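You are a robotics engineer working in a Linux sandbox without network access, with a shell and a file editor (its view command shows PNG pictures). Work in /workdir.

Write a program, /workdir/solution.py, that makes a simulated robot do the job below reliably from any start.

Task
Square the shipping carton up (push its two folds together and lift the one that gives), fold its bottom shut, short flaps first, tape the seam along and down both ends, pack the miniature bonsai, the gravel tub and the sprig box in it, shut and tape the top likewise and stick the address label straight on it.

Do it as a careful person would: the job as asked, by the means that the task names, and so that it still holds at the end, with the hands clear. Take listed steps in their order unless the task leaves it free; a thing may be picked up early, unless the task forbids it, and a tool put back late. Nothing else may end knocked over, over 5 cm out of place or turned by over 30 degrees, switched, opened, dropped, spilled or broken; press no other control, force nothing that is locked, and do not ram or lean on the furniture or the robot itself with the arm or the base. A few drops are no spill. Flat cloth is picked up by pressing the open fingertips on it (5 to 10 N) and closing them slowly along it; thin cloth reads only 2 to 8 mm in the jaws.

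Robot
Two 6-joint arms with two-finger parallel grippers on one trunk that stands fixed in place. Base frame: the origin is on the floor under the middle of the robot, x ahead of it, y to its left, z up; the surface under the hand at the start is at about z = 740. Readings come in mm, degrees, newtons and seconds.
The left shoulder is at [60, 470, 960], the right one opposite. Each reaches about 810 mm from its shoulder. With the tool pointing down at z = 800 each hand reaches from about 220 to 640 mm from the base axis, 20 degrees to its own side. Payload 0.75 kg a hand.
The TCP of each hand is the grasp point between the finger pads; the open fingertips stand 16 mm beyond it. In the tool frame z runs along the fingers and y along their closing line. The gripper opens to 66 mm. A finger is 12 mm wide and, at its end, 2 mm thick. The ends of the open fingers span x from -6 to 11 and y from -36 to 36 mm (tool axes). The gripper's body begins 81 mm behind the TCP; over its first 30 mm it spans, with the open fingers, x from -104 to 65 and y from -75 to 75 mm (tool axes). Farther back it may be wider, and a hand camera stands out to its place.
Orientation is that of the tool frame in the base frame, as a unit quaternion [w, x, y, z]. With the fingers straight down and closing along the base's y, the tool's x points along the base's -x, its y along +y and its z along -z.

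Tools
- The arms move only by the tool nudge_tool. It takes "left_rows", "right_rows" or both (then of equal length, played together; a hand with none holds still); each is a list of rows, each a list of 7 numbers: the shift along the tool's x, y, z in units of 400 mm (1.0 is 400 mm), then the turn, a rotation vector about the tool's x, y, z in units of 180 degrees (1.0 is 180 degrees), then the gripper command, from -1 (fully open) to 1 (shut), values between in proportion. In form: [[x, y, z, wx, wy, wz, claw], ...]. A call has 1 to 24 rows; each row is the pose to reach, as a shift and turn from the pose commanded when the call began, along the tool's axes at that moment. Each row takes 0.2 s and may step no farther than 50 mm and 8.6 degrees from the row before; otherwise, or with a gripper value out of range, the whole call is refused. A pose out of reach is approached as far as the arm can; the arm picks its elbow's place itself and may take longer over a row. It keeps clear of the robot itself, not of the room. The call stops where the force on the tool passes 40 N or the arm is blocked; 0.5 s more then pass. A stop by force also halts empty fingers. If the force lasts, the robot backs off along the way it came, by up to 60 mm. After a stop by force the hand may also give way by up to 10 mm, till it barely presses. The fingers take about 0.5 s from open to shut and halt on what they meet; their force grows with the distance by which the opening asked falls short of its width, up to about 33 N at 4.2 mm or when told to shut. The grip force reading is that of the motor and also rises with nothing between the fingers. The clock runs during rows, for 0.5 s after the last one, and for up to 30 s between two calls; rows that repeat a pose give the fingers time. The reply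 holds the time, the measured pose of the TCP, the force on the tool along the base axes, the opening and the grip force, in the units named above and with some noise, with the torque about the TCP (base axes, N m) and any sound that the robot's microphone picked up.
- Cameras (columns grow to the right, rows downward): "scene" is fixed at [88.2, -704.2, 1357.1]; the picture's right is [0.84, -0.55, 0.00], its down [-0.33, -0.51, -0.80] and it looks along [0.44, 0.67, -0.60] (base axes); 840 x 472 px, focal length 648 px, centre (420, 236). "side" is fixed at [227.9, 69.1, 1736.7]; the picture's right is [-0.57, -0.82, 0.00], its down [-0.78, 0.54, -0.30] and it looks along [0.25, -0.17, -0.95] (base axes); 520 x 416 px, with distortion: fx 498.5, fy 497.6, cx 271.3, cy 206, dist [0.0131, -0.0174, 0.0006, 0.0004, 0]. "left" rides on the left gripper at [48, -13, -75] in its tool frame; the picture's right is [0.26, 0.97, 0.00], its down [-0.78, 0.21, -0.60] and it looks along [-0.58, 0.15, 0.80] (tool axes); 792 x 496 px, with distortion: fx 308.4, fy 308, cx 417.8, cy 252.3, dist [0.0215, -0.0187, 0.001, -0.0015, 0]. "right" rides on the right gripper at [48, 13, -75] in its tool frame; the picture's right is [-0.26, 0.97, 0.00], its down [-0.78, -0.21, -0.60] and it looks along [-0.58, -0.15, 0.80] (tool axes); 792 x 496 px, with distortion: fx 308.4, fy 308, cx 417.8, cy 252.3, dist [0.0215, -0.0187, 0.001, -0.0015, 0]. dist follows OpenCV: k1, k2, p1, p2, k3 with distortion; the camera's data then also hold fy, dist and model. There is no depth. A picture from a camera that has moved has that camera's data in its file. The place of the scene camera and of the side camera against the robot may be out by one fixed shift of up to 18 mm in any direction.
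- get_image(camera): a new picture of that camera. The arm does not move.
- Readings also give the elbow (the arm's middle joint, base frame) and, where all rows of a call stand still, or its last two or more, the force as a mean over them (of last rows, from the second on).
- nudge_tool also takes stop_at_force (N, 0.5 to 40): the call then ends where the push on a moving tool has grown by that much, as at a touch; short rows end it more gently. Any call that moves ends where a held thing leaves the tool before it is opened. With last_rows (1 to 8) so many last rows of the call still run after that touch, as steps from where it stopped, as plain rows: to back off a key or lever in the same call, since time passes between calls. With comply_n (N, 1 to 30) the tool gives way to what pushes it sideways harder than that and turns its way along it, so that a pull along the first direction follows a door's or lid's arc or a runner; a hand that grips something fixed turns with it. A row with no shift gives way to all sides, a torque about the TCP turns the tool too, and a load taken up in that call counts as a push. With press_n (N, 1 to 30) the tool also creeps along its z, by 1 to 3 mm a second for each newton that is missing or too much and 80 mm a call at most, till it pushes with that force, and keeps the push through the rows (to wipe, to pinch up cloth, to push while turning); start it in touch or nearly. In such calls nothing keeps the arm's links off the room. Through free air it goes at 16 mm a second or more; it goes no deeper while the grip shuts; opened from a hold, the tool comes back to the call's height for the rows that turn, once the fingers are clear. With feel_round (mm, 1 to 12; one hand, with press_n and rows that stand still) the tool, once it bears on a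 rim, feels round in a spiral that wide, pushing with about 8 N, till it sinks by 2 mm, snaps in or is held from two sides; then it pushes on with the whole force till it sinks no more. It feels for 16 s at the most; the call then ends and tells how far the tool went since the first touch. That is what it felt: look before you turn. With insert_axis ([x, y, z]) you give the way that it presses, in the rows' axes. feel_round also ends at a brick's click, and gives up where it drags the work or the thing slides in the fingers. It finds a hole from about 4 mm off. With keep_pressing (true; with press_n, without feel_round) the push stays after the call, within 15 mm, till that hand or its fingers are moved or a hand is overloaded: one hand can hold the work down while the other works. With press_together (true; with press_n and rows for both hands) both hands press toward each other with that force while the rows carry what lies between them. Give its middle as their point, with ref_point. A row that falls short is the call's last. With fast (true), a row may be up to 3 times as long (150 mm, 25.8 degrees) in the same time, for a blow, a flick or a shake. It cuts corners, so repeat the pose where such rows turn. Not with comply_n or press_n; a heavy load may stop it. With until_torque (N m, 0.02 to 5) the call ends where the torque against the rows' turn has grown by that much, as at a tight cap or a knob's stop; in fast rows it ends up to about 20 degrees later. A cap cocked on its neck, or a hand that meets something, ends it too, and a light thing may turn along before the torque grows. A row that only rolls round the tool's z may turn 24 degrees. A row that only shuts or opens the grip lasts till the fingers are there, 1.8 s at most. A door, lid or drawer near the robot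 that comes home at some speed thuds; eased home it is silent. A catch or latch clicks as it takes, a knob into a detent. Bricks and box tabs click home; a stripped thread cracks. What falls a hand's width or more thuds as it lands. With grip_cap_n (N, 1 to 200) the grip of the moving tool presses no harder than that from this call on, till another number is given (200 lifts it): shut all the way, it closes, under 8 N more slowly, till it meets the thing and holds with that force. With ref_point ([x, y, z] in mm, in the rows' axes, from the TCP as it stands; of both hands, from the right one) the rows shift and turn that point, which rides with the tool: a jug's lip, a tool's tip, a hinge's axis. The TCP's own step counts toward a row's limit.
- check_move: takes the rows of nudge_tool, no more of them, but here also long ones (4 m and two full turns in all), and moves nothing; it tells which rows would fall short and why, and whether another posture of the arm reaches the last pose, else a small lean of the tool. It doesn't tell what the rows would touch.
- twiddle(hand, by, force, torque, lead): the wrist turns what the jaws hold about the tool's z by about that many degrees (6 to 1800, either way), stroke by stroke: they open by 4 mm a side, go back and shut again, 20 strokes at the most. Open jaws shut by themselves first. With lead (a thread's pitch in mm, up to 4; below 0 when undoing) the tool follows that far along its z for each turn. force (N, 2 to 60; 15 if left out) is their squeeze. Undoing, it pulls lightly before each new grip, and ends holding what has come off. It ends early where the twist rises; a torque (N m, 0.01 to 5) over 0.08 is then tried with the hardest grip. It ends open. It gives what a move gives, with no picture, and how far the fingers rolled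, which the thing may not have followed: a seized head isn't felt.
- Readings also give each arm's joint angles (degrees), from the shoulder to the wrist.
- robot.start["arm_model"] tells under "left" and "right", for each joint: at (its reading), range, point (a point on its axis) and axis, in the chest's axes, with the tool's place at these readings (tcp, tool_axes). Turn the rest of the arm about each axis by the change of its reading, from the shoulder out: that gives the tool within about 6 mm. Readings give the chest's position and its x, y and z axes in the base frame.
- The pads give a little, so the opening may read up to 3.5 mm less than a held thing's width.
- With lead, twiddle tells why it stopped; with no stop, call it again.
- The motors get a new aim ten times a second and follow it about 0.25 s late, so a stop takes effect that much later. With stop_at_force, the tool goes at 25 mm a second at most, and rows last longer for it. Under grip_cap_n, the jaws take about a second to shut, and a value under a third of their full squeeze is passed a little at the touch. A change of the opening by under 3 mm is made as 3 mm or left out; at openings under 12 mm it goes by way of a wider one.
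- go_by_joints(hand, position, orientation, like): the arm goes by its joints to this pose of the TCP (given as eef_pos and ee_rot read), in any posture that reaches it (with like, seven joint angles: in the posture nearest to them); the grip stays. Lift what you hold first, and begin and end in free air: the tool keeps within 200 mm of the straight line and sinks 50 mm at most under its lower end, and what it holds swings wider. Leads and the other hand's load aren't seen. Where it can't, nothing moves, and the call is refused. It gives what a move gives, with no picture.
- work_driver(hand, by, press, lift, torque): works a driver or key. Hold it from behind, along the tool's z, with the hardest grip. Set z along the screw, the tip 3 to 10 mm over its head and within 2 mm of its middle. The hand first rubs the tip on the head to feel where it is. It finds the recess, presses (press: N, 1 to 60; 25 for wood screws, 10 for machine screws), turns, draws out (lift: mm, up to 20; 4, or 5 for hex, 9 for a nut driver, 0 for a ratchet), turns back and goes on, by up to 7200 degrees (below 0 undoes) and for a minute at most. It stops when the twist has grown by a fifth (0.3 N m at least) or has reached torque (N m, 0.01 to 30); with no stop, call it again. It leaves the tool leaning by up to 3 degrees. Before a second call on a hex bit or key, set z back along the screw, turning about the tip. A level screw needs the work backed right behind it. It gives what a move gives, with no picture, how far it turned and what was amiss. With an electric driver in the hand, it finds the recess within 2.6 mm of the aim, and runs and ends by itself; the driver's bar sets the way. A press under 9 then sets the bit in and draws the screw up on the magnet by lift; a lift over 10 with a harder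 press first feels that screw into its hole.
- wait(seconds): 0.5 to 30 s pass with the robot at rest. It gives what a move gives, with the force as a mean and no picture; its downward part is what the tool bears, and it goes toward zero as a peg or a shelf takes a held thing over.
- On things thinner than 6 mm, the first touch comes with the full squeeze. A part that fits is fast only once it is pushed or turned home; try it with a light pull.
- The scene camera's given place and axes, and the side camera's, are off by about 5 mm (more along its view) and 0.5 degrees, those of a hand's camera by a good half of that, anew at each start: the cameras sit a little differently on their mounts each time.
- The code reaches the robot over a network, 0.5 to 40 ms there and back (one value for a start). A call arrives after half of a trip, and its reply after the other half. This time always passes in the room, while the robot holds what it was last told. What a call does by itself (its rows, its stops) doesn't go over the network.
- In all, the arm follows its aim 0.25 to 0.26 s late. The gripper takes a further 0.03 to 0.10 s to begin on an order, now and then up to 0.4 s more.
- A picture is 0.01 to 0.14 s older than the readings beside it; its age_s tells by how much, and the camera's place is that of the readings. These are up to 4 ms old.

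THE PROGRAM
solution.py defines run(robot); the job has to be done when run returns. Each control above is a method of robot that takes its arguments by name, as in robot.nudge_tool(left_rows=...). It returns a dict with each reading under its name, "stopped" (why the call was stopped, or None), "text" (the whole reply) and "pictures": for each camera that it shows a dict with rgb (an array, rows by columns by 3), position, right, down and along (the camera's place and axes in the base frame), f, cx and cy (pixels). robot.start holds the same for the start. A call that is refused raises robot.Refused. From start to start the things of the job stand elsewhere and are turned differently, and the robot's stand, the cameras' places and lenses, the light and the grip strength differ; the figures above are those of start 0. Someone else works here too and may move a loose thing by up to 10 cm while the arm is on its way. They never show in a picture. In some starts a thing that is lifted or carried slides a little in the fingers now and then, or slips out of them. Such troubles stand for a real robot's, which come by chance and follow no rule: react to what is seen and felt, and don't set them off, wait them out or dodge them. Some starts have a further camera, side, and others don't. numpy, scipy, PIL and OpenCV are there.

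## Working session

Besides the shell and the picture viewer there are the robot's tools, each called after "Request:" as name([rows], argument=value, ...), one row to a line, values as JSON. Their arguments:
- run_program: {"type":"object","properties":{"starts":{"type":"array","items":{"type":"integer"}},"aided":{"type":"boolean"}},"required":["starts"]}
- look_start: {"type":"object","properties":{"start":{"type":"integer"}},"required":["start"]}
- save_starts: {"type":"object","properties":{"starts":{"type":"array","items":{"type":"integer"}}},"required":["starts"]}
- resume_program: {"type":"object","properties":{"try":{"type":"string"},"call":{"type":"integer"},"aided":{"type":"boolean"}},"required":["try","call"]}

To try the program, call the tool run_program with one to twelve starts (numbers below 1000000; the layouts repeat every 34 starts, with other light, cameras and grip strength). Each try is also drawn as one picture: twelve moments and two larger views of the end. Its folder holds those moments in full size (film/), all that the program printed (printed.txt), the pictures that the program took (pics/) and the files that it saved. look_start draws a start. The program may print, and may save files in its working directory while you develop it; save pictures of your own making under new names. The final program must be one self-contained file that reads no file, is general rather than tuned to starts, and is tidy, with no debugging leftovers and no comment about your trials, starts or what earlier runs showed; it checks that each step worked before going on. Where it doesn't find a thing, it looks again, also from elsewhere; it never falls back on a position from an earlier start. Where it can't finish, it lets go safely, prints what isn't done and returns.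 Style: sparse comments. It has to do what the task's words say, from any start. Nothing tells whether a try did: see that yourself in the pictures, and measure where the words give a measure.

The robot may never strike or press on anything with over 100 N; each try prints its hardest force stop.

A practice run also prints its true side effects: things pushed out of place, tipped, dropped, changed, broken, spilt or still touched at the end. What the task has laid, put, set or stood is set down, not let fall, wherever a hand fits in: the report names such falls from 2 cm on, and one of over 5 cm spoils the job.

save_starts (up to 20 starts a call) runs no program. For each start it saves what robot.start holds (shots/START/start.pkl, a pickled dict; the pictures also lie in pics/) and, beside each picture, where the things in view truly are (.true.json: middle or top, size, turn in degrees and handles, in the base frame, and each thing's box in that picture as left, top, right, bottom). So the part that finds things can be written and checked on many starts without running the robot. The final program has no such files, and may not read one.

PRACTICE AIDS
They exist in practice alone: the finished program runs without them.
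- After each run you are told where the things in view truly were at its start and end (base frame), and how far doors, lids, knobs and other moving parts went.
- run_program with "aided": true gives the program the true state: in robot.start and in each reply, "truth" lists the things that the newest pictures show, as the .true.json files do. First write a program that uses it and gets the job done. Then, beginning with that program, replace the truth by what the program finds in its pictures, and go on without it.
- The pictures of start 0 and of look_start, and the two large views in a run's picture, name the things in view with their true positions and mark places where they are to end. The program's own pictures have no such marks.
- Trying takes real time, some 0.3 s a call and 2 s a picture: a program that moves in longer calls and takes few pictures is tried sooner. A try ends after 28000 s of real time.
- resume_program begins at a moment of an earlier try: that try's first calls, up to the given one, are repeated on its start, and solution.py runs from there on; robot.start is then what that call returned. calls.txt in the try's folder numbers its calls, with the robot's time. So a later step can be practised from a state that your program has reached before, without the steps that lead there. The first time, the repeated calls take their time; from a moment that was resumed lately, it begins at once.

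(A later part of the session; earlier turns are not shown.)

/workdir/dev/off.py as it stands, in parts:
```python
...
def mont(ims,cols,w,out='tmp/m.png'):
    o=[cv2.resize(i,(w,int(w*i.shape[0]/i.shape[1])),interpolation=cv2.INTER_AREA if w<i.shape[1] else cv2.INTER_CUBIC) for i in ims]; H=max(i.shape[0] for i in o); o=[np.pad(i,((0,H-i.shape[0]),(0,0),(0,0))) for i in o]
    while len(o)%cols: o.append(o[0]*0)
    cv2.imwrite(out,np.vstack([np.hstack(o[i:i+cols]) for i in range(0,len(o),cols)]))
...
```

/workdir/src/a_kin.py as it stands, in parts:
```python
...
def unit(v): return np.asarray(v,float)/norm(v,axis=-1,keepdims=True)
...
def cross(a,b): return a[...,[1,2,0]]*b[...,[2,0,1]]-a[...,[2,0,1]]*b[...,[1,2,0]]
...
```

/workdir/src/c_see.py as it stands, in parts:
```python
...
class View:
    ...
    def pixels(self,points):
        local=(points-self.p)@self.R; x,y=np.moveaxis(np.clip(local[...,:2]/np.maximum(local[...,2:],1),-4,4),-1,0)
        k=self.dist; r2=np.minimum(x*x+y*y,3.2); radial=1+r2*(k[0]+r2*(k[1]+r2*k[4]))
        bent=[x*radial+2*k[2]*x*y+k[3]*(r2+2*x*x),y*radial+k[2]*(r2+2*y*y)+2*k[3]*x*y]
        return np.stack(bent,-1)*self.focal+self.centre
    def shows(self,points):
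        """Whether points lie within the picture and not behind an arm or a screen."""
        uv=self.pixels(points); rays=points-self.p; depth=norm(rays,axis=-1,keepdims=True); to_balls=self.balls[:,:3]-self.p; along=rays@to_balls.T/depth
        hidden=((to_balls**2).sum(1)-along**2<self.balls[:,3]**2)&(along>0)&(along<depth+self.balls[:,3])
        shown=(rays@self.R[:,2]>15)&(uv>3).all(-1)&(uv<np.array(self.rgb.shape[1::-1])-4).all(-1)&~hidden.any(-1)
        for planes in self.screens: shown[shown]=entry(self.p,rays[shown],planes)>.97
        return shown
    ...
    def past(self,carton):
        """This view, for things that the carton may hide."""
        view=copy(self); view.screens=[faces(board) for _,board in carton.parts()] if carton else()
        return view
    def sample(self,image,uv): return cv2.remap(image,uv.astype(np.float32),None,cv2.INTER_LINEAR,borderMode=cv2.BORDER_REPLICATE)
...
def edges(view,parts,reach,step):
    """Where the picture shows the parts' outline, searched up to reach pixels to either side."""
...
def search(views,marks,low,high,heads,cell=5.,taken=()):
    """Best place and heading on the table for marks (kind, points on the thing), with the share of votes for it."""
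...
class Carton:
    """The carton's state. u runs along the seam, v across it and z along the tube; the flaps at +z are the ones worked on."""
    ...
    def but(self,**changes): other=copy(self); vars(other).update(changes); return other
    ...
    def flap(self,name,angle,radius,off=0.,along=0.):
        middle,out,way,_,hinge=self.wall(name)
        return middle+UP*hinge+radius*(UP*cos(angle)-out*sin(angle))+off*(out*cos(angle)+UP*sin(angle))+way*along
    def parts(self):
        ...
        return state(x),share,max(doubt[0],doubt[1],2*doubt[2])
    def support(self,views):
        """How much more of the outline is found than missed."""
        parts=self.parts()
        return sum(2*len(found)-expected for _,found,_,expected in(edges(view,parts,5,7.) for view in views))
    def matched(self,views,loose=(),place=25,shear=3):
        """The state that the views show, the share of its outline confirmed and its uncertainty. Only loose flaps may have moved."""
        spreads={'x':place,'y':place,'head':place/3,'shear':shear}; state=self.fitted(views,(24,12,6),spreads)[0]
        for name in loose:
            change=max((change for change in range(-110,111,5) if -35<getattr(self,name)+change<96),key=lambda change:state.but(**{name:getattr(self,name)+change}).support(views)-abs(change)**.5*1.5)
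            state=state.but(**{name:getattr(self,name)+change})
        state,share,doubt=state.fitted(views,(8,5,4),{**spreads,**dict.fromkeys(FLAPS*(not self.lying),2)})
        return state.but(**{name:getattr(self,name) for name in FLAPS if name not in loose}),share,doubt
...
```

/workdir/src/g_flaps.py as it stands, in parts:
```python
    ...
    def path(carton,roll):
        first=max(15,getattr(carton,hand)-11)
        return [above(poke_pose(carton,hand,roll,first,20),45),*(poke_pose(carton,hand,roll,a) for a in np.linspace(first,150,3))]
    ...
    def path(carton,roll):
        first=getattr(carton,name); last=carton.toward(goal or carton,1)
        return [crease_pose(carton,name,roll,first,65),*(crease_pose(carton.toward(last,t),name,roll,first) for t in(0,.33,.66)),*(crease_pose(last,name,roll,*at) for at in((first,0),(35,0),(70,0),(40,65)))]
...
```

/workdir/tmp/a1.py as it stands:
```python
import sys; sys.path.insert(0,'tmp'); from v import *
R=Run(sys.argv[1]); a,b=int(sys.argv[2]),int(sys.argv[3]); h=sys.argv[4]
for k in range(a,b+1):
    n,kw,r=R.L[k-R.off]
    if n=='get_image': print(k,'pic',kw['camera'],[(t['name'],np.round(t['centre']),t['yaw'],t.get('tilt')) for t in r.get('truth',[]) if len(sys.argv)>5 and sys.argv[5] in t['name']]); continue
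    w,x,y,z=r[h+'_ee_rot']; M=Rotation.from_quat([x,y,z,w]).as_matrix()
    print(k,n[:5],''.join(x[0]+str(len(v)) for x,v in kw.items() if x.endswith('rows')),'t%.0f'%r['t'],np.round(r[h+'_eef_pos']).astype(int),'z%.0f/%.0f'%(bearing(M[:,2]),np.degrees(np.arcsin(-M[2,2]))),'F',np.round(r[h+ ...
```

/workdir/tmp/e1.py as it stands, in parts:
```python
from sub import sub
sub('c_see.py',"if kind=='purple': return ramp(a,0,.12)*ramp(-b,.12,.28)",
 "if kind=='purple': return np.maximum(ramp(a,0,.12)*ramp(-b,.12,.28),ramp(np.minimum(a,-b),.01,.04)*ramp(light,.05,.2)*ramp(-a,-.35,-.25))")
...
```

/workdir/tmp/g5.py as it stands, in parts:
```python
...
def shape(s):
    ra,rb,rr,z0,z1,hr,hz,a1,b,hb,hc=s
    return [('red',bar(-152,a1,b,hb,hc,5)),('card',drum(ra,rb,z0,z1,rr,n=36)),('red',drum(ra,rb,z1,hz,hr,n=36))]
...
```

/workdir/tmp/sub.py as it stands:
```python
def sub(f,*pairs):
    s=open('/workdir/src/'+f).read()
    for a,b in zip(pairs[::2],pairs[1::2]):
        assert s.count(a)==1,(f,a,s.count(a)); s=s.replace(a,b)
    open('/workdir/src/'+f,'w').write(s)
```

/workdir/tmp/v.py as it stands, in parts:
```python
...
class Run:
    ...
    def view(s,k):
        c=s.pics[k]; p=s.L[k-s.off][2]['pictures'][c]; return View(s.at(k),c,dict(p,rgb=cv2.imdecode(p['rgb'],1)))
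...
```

Request:
resume_program(try="093_start12", call=449, aided=true)

```text
start 12: the program ran to its end; ended at 642 s after 9 calls; force stops 0; side effects: post carton back bottom is still touched; post carton front bottom is still touched; picture: runs/094_start12/film.png
truly, at the start (base frame, mm): shipping carton middle [382.0, -193.0, 742.0], turned -58.0 degrees; miniature bonsai middle [443.0, 36.0, 783.0], turned -106.0 degrees; shipping carton inside top [340.0, -219.0, 818.0], turned -58.0 degrees; gravel tub middle [455.0, 123.0, 771.0], turned -158.0 degrees; sprig box middle [337.0, 117.0, 757.0], turned -10.0 degrees; address label middle [597.0, 153.0, 815.0], turned -120.0 degrees; shipping carton left bottom flap middle [287.0, -211.0, 748.0], turned to 0.0 degrees (shut 90.0, open 0.0); shipping carton left wall middle [364.0, -163.0, 748.0], turned to 2.0 degrees (shut 90.0, open 0.0); shipping carton front bottom flap middle [302.0, -243.0, 742.0], turned to 0.0 degrees (shut 90.0, open 0.0); shipping carton left top flap middle [440.0, -116.0, 748.0], turned to 0.0 degrees (shut 90.0, open 0.0); shipping carton front top flap middle [462.0, -144.0, 742.0], turned to 0.0 degrees (shut 90.0, open 0.0); shipping carton back bottom flap middle [381.0, -370.0, 751.0], turned to 0.0 degrees (shut 90.0, open 0.0); shipping carton back wall middle [461.0, -321.0, 751.0], turned to 178.0 degrees (shut 90.0, open 0.0); shipping carton right bottom flap middle [403.0, -398.0, 744.0], turned to -0.0 degrees (shut 90.0, open 0.0); shipping carton right wall middle [480.0, -351.0, 744.0], turned to 2.0 degrees (shut 90.0, open 0.0); shipping carton back top flap middle [541.0, -271.0, 751.0], turned to 0.0 degrees (shut 90.0, open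 0.0)
truly, at the end (base frame, mm): shipping carton middle [323.0, -219.0, 871.0], turned -46.0 degrees; miniature bonsai middle [548.0, 321.0, 783.0], turned -75.0 degrees; shipping carton inside top [378.0, -165.0, 921.0], turned -46.0 degrees; gravel tub middle [446.0, 318.0, 771.0], turned -138.0 degrees; sprig box middle [335.0, 315.0, 757.0], turned 12.0 degrees; address label middle [597.0, 153.0, 815.0], turned -120.0 degrees; shipping carton left bottom flap middle [328.0, -116.0, 924.0], turned to 89.6 degrees (shut 90.0, open 0.0); shipping carton back bottom flap middle [411.0, -143.0, 932.0], turned to 83.3 degrees (shut 90.0, open 0.0); shipping carton front bottom flap middle [350.0, -192.0, 931.0], turned to 84.6 degrees (shut 90.0, open 0.0); shipping carton left wall middle [303.0, -87.0, 871.0], turned to 87.4 degrees (shut 90.0, open 0.0); shipping carton back wall middle [438.0, -117.0, 871.0], turned to 92.6 degrees (shut 90.0, open 0.0); shipping carton right bottom flap middle [433.0, -220.0, 924.0], turned to 89.5 degrees (shut 90.0, open 0.0); shipping carton left top flap middle [303.0, -87.0, 782.0], turned to 0.1 degrees (shut 90.0, open 0.0); shipping carton right wall middle [458.0, -248.0, 871.0], turned to 87.4 degrees (shut 90.0, open 0.0); shipping carton back top flap middle [438.0, -117.0, 778.0], turned to 0.5 degrees (shut 90.0, open 0.0); shipping carton front top flap middle [324.0, -217.0, 778.0], turned to 2.4 degrees (shut 90.0, open 0.0)
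truly, parts that move: shipping carton left bottom flap turns from 90 (shut) to 0 (open) degrees: 0 at the start, 0 to 141 on the way, 89.6 at the end; shipping carton left wall turns from 90 (shut) to 0 (open) degrees: 2 at the start, 2 to 133.9 on the way, 87.4 at the end; shipping carton front bottom flap turns from 90 (shut) to 0 (open) degrees: 0 at the start, -1.2 to 90.3 on the way, 84.6 at the end; shipping carton left top flap turns from 90 (shut) to 0 (open) degrees: 0 at the start, 0 to 0.1 on the way, 0.1 at the end; shipping carton front top flap turns from 90 (shut) to 0 (open) degrees: 0 at the start, -1.2 to 2.8 on the way, 2.4 at the end; shipping carton back bottom flap turns from 90 (shut) to 0 (open) degrees: 0 at the start, -6.9 to 90.3 on the way, 83.3 at the end; shipping carton back wall turns from 90 (shut) to 0 (open) degrees: 178 at the start, 46.1 to 178 on the way, 92.6 at the end; shipping carton right bottom flap turns from 90 (shut) to 0 (open) degrees: -0 at the start, -3.3 to 121.9 on the way, 89.5 at the end
[(array([ 468., -538.,  918.]), 25.0, 1)]
ud 628.8 [ 449. -602.  873.] 0.0 25.7 stopped in row 8 (right hand): the held thing left the tool; the commanded pose is now the measured one
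ud 630.9 [ 442. -597.  946.] 0.0 25.5 None
ud 633.0 [ 450. -603.  879.] 0.0 25.3 None
ud 635.1 [ 443. -598.  945.] 0.0 25.8 None
wait 638.6 [ 443. -598.  946.] 0.0 25.2 None
[(array([ 486., -547.,  769.]), 30.0, 0)]
go 641.7 [ 547. -499. 1066.] 0.0 25.0 None
[]
```

```bash
cd /workdir; python3 tmp/a1.py 093_start10 613 643 left "left top flap" | sed 's/shipping carton //' | cut -c1-150; python3 tmp/a1.py 093_start11 560 570 left | cut -c1-150;  python3 tmp/a1.py 093_start11 654 660 left | cut -c1-150; ./out 093_start11 . 170 | sed -n '/== 8/,/== 9/p' | grep -v 'track' | cut -c1-130
```

```text
613 nudge l14 t739 [382 289 870] z12/89 F [ 4 -2 -1] o66  
614 nudge l1 t740 [385 289 871] z-7/89 F [-3  1  1] o66  
560 pic scene []
561 nudge l9r9 t706 [333 100 902] z-57/21 F [ 1  3 -3] o56  
562 pic scene []
563 nudge l9r9 t708 [325 117 810] z-62/22 F [-6 10  6] o57  
564 pic scene []
565 nudge l6r6 t710 [307 136 811] z-63/24 F [1 1 1] o56 stopped in row 3 (left hand): the held thing left the tool;  
566 nudge l4 t711 [308 135 813] z-63/23 F [ 0 -1 -3] o66  
567 nudge r4 t713 [308 135 813] z-63/23 F [ 1  0 -2] o66  
568 nudge l3 t714 [288 169 845] z-63/23 F [ 0 -1 -4] o66  
569 nudge r3 t715 [287 170 845] z-63/23 F [ 0 -2 -4] o66  
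570 nudge l6 t717 [293 176 997] z-61/23 F [ 0 -1 -2] o66  
654 pic scene []
655 nudge l9r9 t841 [333  99 900] z-57/21 F [ 0  4 -1] o57  
656 pic scene []
657 nudge l9r9 t844 [326 114 809] z-62/22 F [-3  9  5] o57  
658 pic scene []
659 nudge l6r6 t845 [306 138 813] z-63/24 F [0 0 1] o56 stopped in row 3 (left hand): the held thing left the tool;  
660 nudge l4 t846 [306 137 814] z-63/23 F [ 0  0 -4] o66  
== 8 turn the carton over #534
534 station <375,25,-80.0 s90.0B 0,0,-20,-20> 4.1 1.6,10,0.4,8.3,9.2,10,10,10,10,10,10
534 station <385,5,-95.0 s90.0B 0,0,0,0> 15.9 4.6,10,10,10
554 0 l:-2.4,-1.6,1.9 r:-0.9,1.8,0.1 |T 411,-178 y-44 t90 kb90 fb90 ft1 lb90 lw90 rb90
556 3 l:-3.3,-2.4,2 r:0,1.4,-0.1 |T 412,-179 y-44 t90 kb90 fb90 ft1 lb90 lw90 rb90
558 12 l:-6.4,-6.7,0.8 r:2.3,-0.4,-1.2 |T 408,-124 y-48 t131 kb90 fb90 ft1 lb90 lw90 rb90
560 21 l:4.7,0.5,3.9 r:-2.6,1.6,-3.7 |T 412,-59 y-84 t138 kb90 fb90 lb90 lw90 rb90
562 30 l:4.2,0.6,2.3 r:-1.1,0.9,0.7 |T 392,-6.5 y-99 t99 kb90 ft1 lb90 lw90 rb90
564 39 l:4.7,0.5,5.5 r:-1.5,1.5,5.3 |T 384,10 y-97 t90 kb90 ft1 lb90 lw90 rb90
Trouble in the step "turn the carton over": stopped in row 3 (left hand): the held thing left the tool; the commanded pose is now 
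turn_over:1198 carry_caged:1192 move_both:216 play:208
592 review <385,8,-97.0 s90.7 90,80,91,91> 93 |T 460,2 y-97 t90 lb90 lw90
592 station <405,-180,-50.0 s90.0 90,90,90,90> 15.1 3,7.3,6.2,10,10,4.6,10
610 0 l:-2.2,-0.5,-0.2 r:2.5,1.8,5.1 |T 384,11 y-96 t90 kt1 fb90 ft1 lb90 lw90 rb90 rt2
612 3 l:-4.5,0.2,-0.3 r:3,2.6,4.2 |T 388,-36 y-83 t90 kb90 kt1 fb90 ft1 lb90 lt1 lw90 rb90 rt3
614 6 l:-6,-2.5,-0.6 r:0.9,1.6,4 |T 390,-84 y-71 t90 kt1 fb90 ft1 lb90 lt1 lw90 rb90 rt3
616 8 l:-7,-2.2,-0.6 r:-1,2.6,4 |T 392,-115 y-63 t90 kt1 fb90 ft1 lb90 lt1 lw90 rb90 rt3
618 10 l:-6.9,-3.3,0.8 r:-1.1,2.8,3.4 |T 396,-146 y-55 t90 kt1 fb90 ft1 lb90 lt1 lw90 rb90 rt3
620 12 l:-6.6,-3.3,2.9 r:-2.4,2.8,2.6 |T 398,-178 y-48 t90 kt1 fb90 ft1 lb90 lt2 lw90 rb90 rt3
624 station <375,25,-80.0 s90.0B 0,0,-20,-20> 4.1 1.6,10,0.4,8.3,9.2,10,10,10,10,10,10
624 station <385,5,-95.0 s90.0B 0,0,0,0> 15.9 4.6,10,10,10
648 0 l:-0.7,-3.1,2.5 r:-1.5,0.1,-0.3 |T 396,-180 y-47 t90 kb90 kt1 ft1 lb90 lt5 lw90 rb90 rt2
650 3 l:-1.1,-3.8,-1.1 r:-1.2,0.1,-1.1 |T 397,-181 y-47 t90 kb90 kt1 ft1 lb90 lt5 lw90 rb90 rt2
652 12 l:-2.9,-5.4,0.2 r:-0.3,-0.5,0 |T 342,-140 y-52 t49 kt1 fb90 ft1 lb90 lt5 lw90 rb90 rt3
654 21 l:5,-1,2.3 r:-2.9,-1.1,-2.7 |T 338,-84 y-83 t39 kt1 fb90 ft1 lb90 lt3 lw90 rb90 rt1
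656 30 l:5.4,-0.9,1.1 r:-2,-0.9,0.7 |T 369,-18 y-98 t73 kt1 fb90 ft1 lb90 lt3 lw90 rb90 rt1
658 39 l:5.8,-2.2,4.8 r:-0.8,-1.6,5.4 |T 386,6 y-97 t90 kb90 kt1 ft2 lb90 lt3 lw90 rb90 rt1
Trouble in the step "turn the carton over": stopped in row 3 (left hand): the held thing left the tool; the commanded pose is now 
turn_over:1198 carry_caged:1192 move_both:216 play:208
686 review <387,6,-96.8 s89.2 80,81,95,90> 93 |T 309,16 y-97 t90 kb90 fb90 lb90 lt1 lw90 rb90 rt1
686 station <405,-180,-50.0 s90.0 90,90,90,90> 15.1 2.3,7,6.2,10,10,4.6,10
703 0 l:9.9,10.9,0.2 r:-2.5,-1.8,-0.8 |T 388,0 y-102 t90 kb90 fb90 lb90 lt1 lw90 rb90 rt1
705 3 l:11.9,11.7,2 r:0,-1.4,-0.4 |T 398,-46 y-91 t90 kb90 fb90 lb90 lt1 lw90 rb90 rt1
707 6 l:14,11.3,2.5 r:1.2,-2.9,-0.8 |T 406,-92 y-80 t90 kb90 fb90 lb90 lt1 lw90 rb90 rt1
709 8 l:13.9,10.2,1.3 r:1.8,-4.7,-1.1 |T 412,-124 y-73 t90 kb90 fb90 lb90 lt1 lw90 rb90 rt1
711 10 l:14.1,9.8,-0.2 r:2.8,-6.6,-0.8 |T 416,-154 y-65 t90 kb90 fb90 lb90 lt1 lw90 rb90 rt1
713 12 l:12.5,7.6,-0.2 r:3.6,-10.5,-0.5 |T 421,-188 y-57 t90 kb90 fb90 lb90 lt1 lw90 rb90 rt1
717 station <375,25,-80.0 s90.0B 0,0,-20,-20> 4.1 1.6,10,0.4,8.3,9.2,10,10,10,10,10,10
717 station <385,5,-95.0 s90.0B 0,0,0,0> 15.9 4.6,10,10,10
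739 0 l:-0.8,-1.4,3.7 r:-0.6,0.9,0.7 |T 408,-191 y-52 t90 kb90 fb90 lb90 lt1 lw90 rb90 rt1
741 3 l:-1,-1.9,1.1 r:0.5,0.7,1 |T 408,-192 y-51 t90 kb90 fb90 lb90 lt1 lw90 rb90 rt1
743 12 l:-4.3,-4.9,0 r:0.4,-1.2,-0.6 |T 405,-133 y-55 t131 kb90 fb90 lb90 lt1 lw90 rb90 rt1
745 21 l:3.8,-0.9,1.9 r:-1.6,-0.2,-1.8 |T 410,-67 y-85 t140 kb90 fb90 lb90 lt1 lw90 rb90 rt1
747 30 l:2.7,-0.6,2.7 r:-1.5,0.6,1.4 |T 392,-8.5 y-98 t105 kb90 lb90 lt1 lw90 rb90 rt1
749 39 l:4.4,-2.1,6 r:0.6,-0.7,5.3 |T 386,7 y-96 t90 kb90 lb90 lt1 lw90 rb90 rt1
== 9 spread the top flaps #753Traceback (most recent call last):
  File "/workdir/tmp/a1.py", line 5, in <module>
    if n=='get_image': print(k,'pic',kw['camera'],[(t['name'],np.round(t['centre']),t['yaw'],t.get('tilt')) for t in r.get('truth',[]) if len(sys.argv)>5 and sys.argv[5] in t['name']]); continue
                                                                                    ~^^^^^^^
KeyError: 'yaw'
```

```bash
cd /workdir && sed -i "s/t\['yaw'\],t.get('tilt')/t.get('yaw',t.get('now')),t.get('tilt')/; s/(t\['name'\],np.round(t\['centre'\])/(t['name'][-9:],np.round(t['centre']).astype(int).tolist()/" tmp/a1.py; python3 tmp/a1.py 093_start10 613 634 left "left top flap" | cut -c1-130; python3 tmp/v.py 093_start10 3 520 615 616 629 
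```

```text
613 nudge l14 t739 [382 289 870] z12/89 F [ 4 -2 -1] o66  
614 nudge l1 t740 [385 289 871] z-7/89 F [-3  1  1] o66  
615 pic left [(' top flap', [389, 186, 887], 0.0, None)]
616 pic scene [(' top flap', [389, 186, 887], 0.0, None)]
617 nudge l1 t741 [390 287 837] z-4/89 F [0 0 1] o66  
618 nudge l4 t742 [390 284 778] z-16/88 F [ 1 -1  4] o66  
619 nudge l1 t743 [388 289 776] z-12/89 F [-1  0  5] o66  
620 nudge l6 t745 [388 290 776] z-6/89 F [ 0 -1  2] o36  
621 nudge l4 t746 [388 290 776] z-10/89 F [ 0 -1  2] o66  
622 nudge l4 t748 [388 291 776] z-10/89 F [-1  0  1] o66  
623 nudge r4 t749 [389 291 776] z-10/89 F [-1  0  2] o66  
624 nudge l3 t750 [390 291 830] z30/90 F [ 0  0 -3] o66  
625 nudge r3 t751 [390 291 831] z30/90 F [ 0  0 -4] o66  
626 nudge l7 t753 [390 293 996] z18/89 F [ 0 -1 -2] o66  
627 nudge r1 t754 [390 293 997] z18/89 F [ 0  0 -3] o66  
628 nudge l13 t757 [ 334  422 1030] z3/79 F [4 0 2] o66  
629 nudge r11 t760 [ 334  423 1029] z2/79 F [ 3 -1  0] o66  
630 pic scene [(' top flap', [390, 160, 873], 51.7, None)]
631 nudge l6 t762 [ 295  265 1069] z-89/52 F [-2  0 -2] o66  
632 pic left [(' top flap', [390, 160, 873], 51.7, None)]
633 nudge l6 t763 [ 335  420 1030] z0/79 F [3 0 1] o66  
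634 nudge r11 t766 [ 335  422 1030] z3/79 F [ 2 -1  1] o66  Traceback (most recent call last):
  File "/workdir/tmp/v.py", line 25, in <module>
    else: mont([pic(R.view(int(k))) for k in sys.argv[4:]],int(sys.argv[2]),int(sys.argv[3]))
                    ~~~~~~^^^^^^^^
  File "/workdir/tmp/v.py", line 17, in view
    c=s.pics[k]; p=s.L[k-s.off][2]['pictures'][c]; return View(s.at(k),c,dict(p,rgb=cv2.imdecode(p['rgb'],1)))
      ~~~~~~^^^
KeyError: 629
```

```bash
cd /workdir && python3 tmp/v.py 093_start10 3 520 615 616 630; ./out 093_start10 . 170 | sed -n '/== 1 /,/== 2/p' | grep -v track | cut -c1-140
```

```text
== 1 make room for the carton #56
60 take sprig box 382,174,74 |T 387,175,757 y-105 t0 180,0,24,0
64 opening 49
70 parked sprig box 380,310,90 20
74 take gravel tub 488,174,0 |T 493,175,771 y119 t0 300,0,45,0
80 opening 50
86 parked gravel tub 490,310,14.4 20
90 take bonsai 479,83,0 |T 484,85,783 y89 t0 320,0,28,0
95 opening 51
101 parked bonsai 550,240,17.6 20
== 2 open the carton #101
```

View /workdir/tmp/m.png

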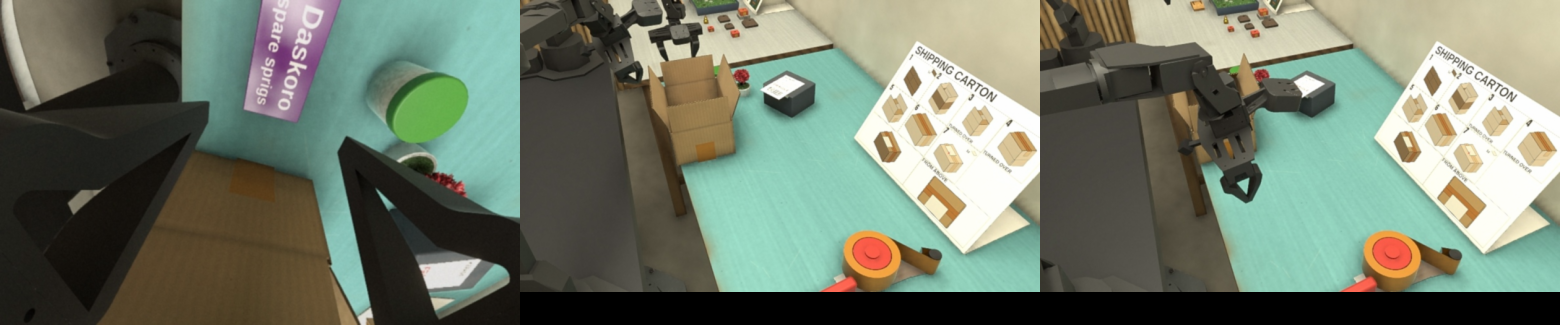

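```bash
cd /workdir && ./out 093_start13 . 170 | sed -n '/== 11/,/Trouble/p' | cut -c1-150 | head -24; ./out 093_start31 . 170 | sed -n '1,/== 3/p' | cut -c1-170 | grep -v 'track\|^[0-9]* [0-9]* l:'
```

```text
== 11 fold the top flaps #702
708 track 3 <357,100,-100.6 s90.6B 0,0,-19.6,-19.9> 91 0.7 |T 355,102 y-100 t90 kt-21 ft-21 lw87
720 edge l:4.1,-0.4,6.9 r:-2.3,1.9,8 |T 355,102 y-100 t90 kt-21 ft-21 lt58 lw87 rt58
724 track 3 <357,99,-100.8 s91.4B 27,28,-19.6,-19.9> 92 0.6 |T 355,102 y-100 t90 kt-21 ft-21 lt26 lw87 rt26
729 track 3 <357,98,-100.7 s93.2B 27,28,-19.6,-19.9> 92 0.5 |T 355,102 y-100 t90 kt-21 ft-21 lt26 lw87 rt26
738 over l:-3.5,-5.6,2.9 r:-1.8,0.7,-2 |T 355,102 y-100 t90 kt-21 lt141 lw87 rt108
744 track 3 <357,98,-100.6 s93.3B 6.2,94,-19.6,-19.9> 92 0.6 |T 355,102 y-100 t90 kt-21 ft-21 lt91 rt95
746 track 4 <358,97,-100.7 s93.0B 31,94,-19.6,-19.9> 93 0.6 |T 355,102 y-100 t90 kt-21 ft-21 lt91 rt95
748 track 5 <358,97,-100.5 s92.7B 31,94,-19.6,-19.9> 94 0.4 |T 355,102 y-100 t90 kt-21 ft-21 lt90 rt94
752 track 3 <357,98,-100.5 s93.1B 31,94,-19.6,-19.9> 92 0.6 |T 355,102 y-100 t90 kt-21 ft-21 lt90 lw87 rt93
761 over l:-1.3,-3.8,4.5 r:-1.1,-0.8,-1.7 |T 355,102 y-100 t90 kt-21 ft-21 lt141 lw87 rt92
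767 track 3 <357,98,-100.7 s93.3B 6.4,94,-19.6,-19.9> 91 0.7 |T 356,102 y-100 t90 kt-21 ft-21 lt86 rt89
769 track 4 <358,97,-100.7 s93.1B 31,94,-19.6,-19.9> 92 0.7 |T 356,102 y-100 t90 kt-21 ft-21 lt86 rt89
771 track 5 <358,97,-100.5 s92.7B 31,94,-19.6,-19.9> 94 0.5 |T 356,102 y-100 t90 kt-21 ft-21 lt86 rt89
775 track 3 <357,98,-100.5 s93.1B 31,94,-19.6,-19.9> 92 0.6 |T 356,102 y-100 t90 kt-21 ft-21 lt86 lw87 rt89
782 over l:0.6,-5.4,2.7 r:-0.9,-0.7,0.9 |T 356,102 y-100 t90 kt-21 ft-21 lt141 lw87 rt88
788 track 3 <357,98,-100.5 s93.1B 41,94,-19.6,-19.9> 92 0.6 |T 356,102 y-100 t90 kt-21 ft-21 lt86 rt88
790 track 4 <358,98,-100.5 s92.9B 31,94,-19.6,-19.9> 93 0.6 |T 356,102 y-100 t90 kt-21 ft-21 lt86 rt88
792 track 5 <357,98,-100.3 s92.6B 36,94,-19.6,-19.9> 94 0.4 |T 356,102 y-100 t90 kt-21 ft-21 lt86 rt88
Trouble in the step "fold the top flaps": the left short flap does not stay down
# runs/093_start31
== 0 find the things #0
49 share 79 <504,-149,-101.4 s2.0L 0,0,0,0> |T 509,-148 y-102 t0 
Trouble in the step "find the things": the views of the flat carton do not agree
survey:660
103 share 79 <506,-148,-102.0 s2.0L 0,0,0,0> |T 509,-148 y-102 t0 
Trouble in the step "find the things": the views of the flat carton do not agree
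survey:660
158 share 84 <505,-147,-101.6 s2.0L 0,0,0,0> |T 509,-148 y-102 t0 
166 leaflet=873,-202,-90 tape gun=587,-514,4.5 label=670,163,-81 sprig box=513,75,33 gravel tub=396,53,0 bonsai=557,269,0 0,346
== 1 make room for the carton #166
169 take bonsai 558,265,0 |T 559,267,783 y58 t0 340,0,28,0
172 opening 51
178 parked bonsai 550,310,3.9 20
181 take sprig box 513,75,33 |T 517,74,757 y-148 t0 180,20,24,24
188 opening 49
194 parked sprig box 440,310,51 20
197 take gravel tub 395,50,0 |T 400,54,771 y128 t0 300,0,45,0
200 opening 49
206 parked gravel tub 390,420,43 105
== 2 open the carton #206
206 station <420,15,-85.0 s48.0 0,0,0,0> 9.7 66,10,10,10,10,10,10,10,10
206 station <495,-125,-90.0 s2.0L 0,0,0,0> 53 9.4,9.1,10,10,10
210 shove right 180,24,11.6 110,0 <493,-126,-89.9 s2.0L 0,0,0,0>
218 station <483,-125,-88.3 s1.6L 0,0,0,0> 57 6,10,10,10,8.3
Trouble in the step "open the carton": left hand out of reach, approached as far as the arm can: row 4 (row 4: the arm would meet the robot's body; short by 4.0 mm and 0.
open_tube:1025 pry:991 move_both:216 play:208
253 review <479,-124,-88.0 s1.8L 0,0,0,0> 90 |T 485,-122 y-89 t0 
253 station <420,15,-85.0 s48.0 0,0,0,0> 9.7 66,10,10,10,10,10,10,10,10
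253 station <479,-124,-88.0 s1.8L 0,0,0,0> 60 5.3,10,10,10,8.5
265 floor left=-1 right=-1.1 l:-0.5,-1.4,6.1 r:0.8,-0.5,5.9
269 in l:-1.4,-0.5,2
270 pin 5.9
271 pin 2.6
273 under r:2.7,-4.4,2.9
275 lifted l:1.2,-2.4,6 r:1.3,-5.7,-2.5 |T 488,-113 y-90 t1 kb-2 fb-1 lw19 rb3
== 3 stand it up #329
```

```bash
cd /workdir && cat > tmp/a3.py <<'E'
import sys; sys.path.insert(0,'tmp'); from v import *
R=Run('093_start13'); ks=[k for k in R.pics if 742<=k<=748]; print(ks,[R.pics[k] for k in ks])
V=[R.view(k) for k in ks]; c=Carton(357.5,97.5,-100.5,92.7,closed_below=True).but(left=86,right=94,front=-19.6,back=-19.9)
for v in V: print(v.name,[int(c.but(left=a).support([v])-c.support([v])) for a in range(1,97,5)])
ims=[]
for v in V:
    im=pic(v)
    for a,col in((86,(0,255,0)),(31,(0,0,255))):
        P=v.pixels(c.but(left=a).parts()[1][1][0]); cv2.polylines(im,[np.int32(P)],True,col,1)
    m=v.pixels(c.at(-60,0,50)).astype(int); x0,y0=np.clip(m-[170,150],0,np.array(im.shape[1::-1])-[340,300]); ims.append(im[y0:y0+300,x0:x0+340])
mont(ims,5,340)
E
python3 tmp/a3.py
```

```text
[742, 743, 744, 746, 748] ['scene', 'left', 'right', 'left', 'left']
scene [0, 0, 0, 0, 0, 0, 0, 0, 0, 0, 0, 0, 0, 0, 0, 0, 0, 0, 0, 0]
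left [-21, 17, 11, 11, 10, 10, 10, 11, 0, 0, 0, 0, 0, 0, 0, 1, 0, 0, 0, 0]
right [0, 0, 0, 0, 0, 0, 0, 0, 0, 0, 0, 0, 0, 0, 0, 0, 0, 0, 0, 0]
left [-39, -39, -38, -39, -40, -38, 20, 19, 18, 18, 18, 18, 18, 18, 18, 18, 0, 0, 0, 0]
left [0, 0, 1, 1, 2, 2, 1, 1, 0, 0, 0, 0, 0, 0, 0, 0, 0, 0, 0, 0]
```

View /workdir/tmp/m.png

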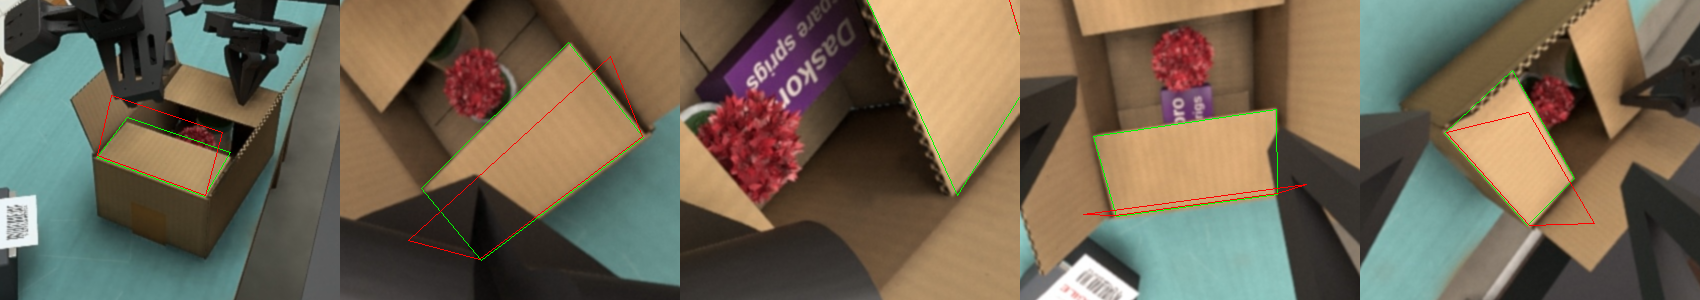

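```bash
cd /workdir/tmp && cat sub.py && python3 - <<'E'
from sub import sub
sub('c_see.py','''    def support(self,views):
        """How much more of the outline is found than missed."""
        parts=self.parts()
        return sum(2*len(found)-expected for _,found,_,expected in(edges(view,parts,5,7.) for view in views))
''','''    def support(self,views,flap=None):
        """How much more of the outline, and of a short flap's free edge, is found than missed."""
        parts=self.parts(); total=sum(2*len(found)-expected for _,found,_,expected in(edges(view,parts,5,7.) for view in views))
        for view in views*(flap in HANDS):
            tip=np.array([self.flap(flap,getattr(self,flap),self.FLAP,0,along) for along in range(-63,64,7)]); across=unit(cross(tip[-1]-tip[0],tip-view.p))
            light=view.sample(view.colours,view.pixels(tip[:,None]+across[:,None]*np.arange(-5,6)[:,None]))[...,2]
            total+=(view.past(self).shows(tip)*np.sign(np.abs(light[:,3:]-light[:,:-3]).max(1)-.1)).sum()
        return total
''','''state.but(**{name:getattr(self,name)+change}).support(views)-abs''','''state.but(**{name:getattr(self,name)+change}).support(views,name)-abs''')
E
cd /workdir; ./bd; cat dev/off.py | head -20; cat > tmp/a3.py <<'E'
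import sys,re,glob,os; sys.path.insert(0,'tmp'); from v import *
for d in sorted(glob.glob('runs/09[23]*'))[int(sys.argv[1])::2]:
    R=Run(os.path.basename(d)); out=[]
    for i,l in enumerate(R.out):
        if re.match(r'\d+ (over|edge) l:.*\|T',l) and 'uvz' not in l and len(out)<6:
            t=next((x for x in R.out[i+1:i+3] if ' track 3 ' in x),None)
            if not t: continue
            k=int(t.split()[0]); m=re.search(r'<(\S+),(\S+),(\S+) s([\d.]+)(B?) (\S+)>',t); f=[float(x) for x in m[6].split(',')]
            c=Carton(float(m[1]),float(m[2]),float(m[3]),float(m[4]),closed_below=bool(m[5])).but(left=86,right=f[1],front=f[2],back=f[3])
            V=[R.view(j) for j in(k-2,k-1,k)]; tr=re.findall(r' [lr]%s(\d+)'%('t' if m[5] else 'b'),t)
            s=[c.but(left=a).support(V,'left')-abs(a-86)**.5*1.5 for a in range(-4,96,5)]; j=int(np.argmax(s))
            other=max(x for n,x in enumerate(s) if abs(n-j)>2)
            out.append('%s:%d(%s,old%.0f,+%.0f)'%('/'.join(tr),-4+5*j,m[5],f[0],s[j]-other))
    print(R.name,*out,flush=True)
E
(python3 tmp/a3.py 0 & python3 tmp/a3.py 1; wait) 2>&1 | cut -c1-220
```

```text
def sub(f,*pairs):
    s=open('/workdir/src/'+f).read()
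    for a,b in zip(pairs[::2],pairs[1::2]):
        assert s.count(a)==1,(f,a,s.count(a)); s=s.replace(a,b)
    open('/workdir/src/'+f,'w').write(s)
# offline helpers: rebuild Views from logs
import sys,pickle,glob,json,time,os
os.chdir('/workdir')
for f in sorted(glob.glob('src/[a-y]_*.py')): exec(compile(open(f).read(),f,'exec'))
def DBG(*a,**k): pass
np.set_printoptions(suppress=True,linewidth=190,precision=1)
DQ={7:{'left':[.57,-.08,.19,-1.95,.07,-.21],'right':[-1.09,.26,.15,4.09,-1.73,1.7]},1:{'left':[.08,.22,-.36,-.13,.24,3.56],'right':[-.11,-.09,.37,.55,-.93,.25]}}
def rundir(d): return sorted(glob.glob(f'runs/{d}*'))[0]
def load(d):
    L=[l for l in pickle.load(open(rundir(d)+'/log.pkl','rb')) if l[0]!='note']
    for n,kw,r in L:
        for p in r['pictures'].values(): p['rgb']=cv2.imdecode(p['rgb'],1)
    return L
def shot(s):
    st=pickle.load(open(f'shots/{s}/start.pkl','rb')); T={}
    for f in glob.glob(f'shots/{s}/pics/*.true.json'):
        for t in json.load(open(f))['things']: T[t['name']]=t
    st['truth']=list(T.values()); return st
class Fake:
    def __init__(s,st): s.start=st
092_start10
092_start2 28/27:31(,old29,+28) 85/92:86(,old87,+22)
092_start7 28/26:31(,old30,+53) 86/98:86(,old87,+21)
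092_start0 28/27:31(,old30,+10) 85/92:86(,old86,+23) 27/27:26(B,old28,+26) 86/90:86(B,old8,+22) 86/85:86(B,old86,+20)
092_start11 27/26:26(,old28,+100) 86/95:86(,old87,+22)
092_start9 26/26:26(,old28,+35) 85/98:86(,old87,+20) 29/26:31(B,old31,+42) 85/88:86(B,old86,+24)
093_start11 28/26:31(,old28,+87) 85/94:86(,old87,+22) 30/26:31(B,old31,+77) 85/92:86(B,old86,+20)
092_start6 27/24:31(,old30,+52) 86/94:86(,old87,+22) 28/25:31(B,old30,+66) 85/92:86(B,old41,+22) 86/86:86(B,old86,+22)
092_start8 26/26:31(,old32,+35) 86/94:86(,old86,+37) 27/28:31(B,old32,+28) 85/90:91(B,old86,+21)
093_start13 26/27:26(,old28,+24) 85/96:86(,old86,+24) 26/26:26(B,old27,+47) 91/95:86(B,old6,+36) 86/89:86(B,old6,+29) 86/88:86(B,old41,+30)
093_start10 28/25:31(,old28,+35) 86/96:86(,old87,+26)
093_start12 28/26:31(,old28,+4) 85/91:86(,old87,+24)
093_start31 25/28:26(,old27,+34) 85/100:86(,old87,+30) 28/28:31(B,old28,+43) 89/98:91(B,old86,+8)
093_start2 26/25:31(,old28,+28) 85/95:86(,old87,+19) 28/26:26(B,old28,+35) 86/92:86(B,old62,+6) 86/85:86(B,old60,+8)
093_start8 27/27:31(,old31,+23) 86/92:86(,old85,+37) 27/26:31(B,old31,+25) 86/93:86(B,old86,+24)
093_start7 26/25:26(,old28,+46) 86/96:86(,old87,+29) 28/26:31(B,old29,+41) 91/94:86(B,old41,+22) 86/87:86(B,old41,+24) 86/85:86(B,old41,+22)
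```

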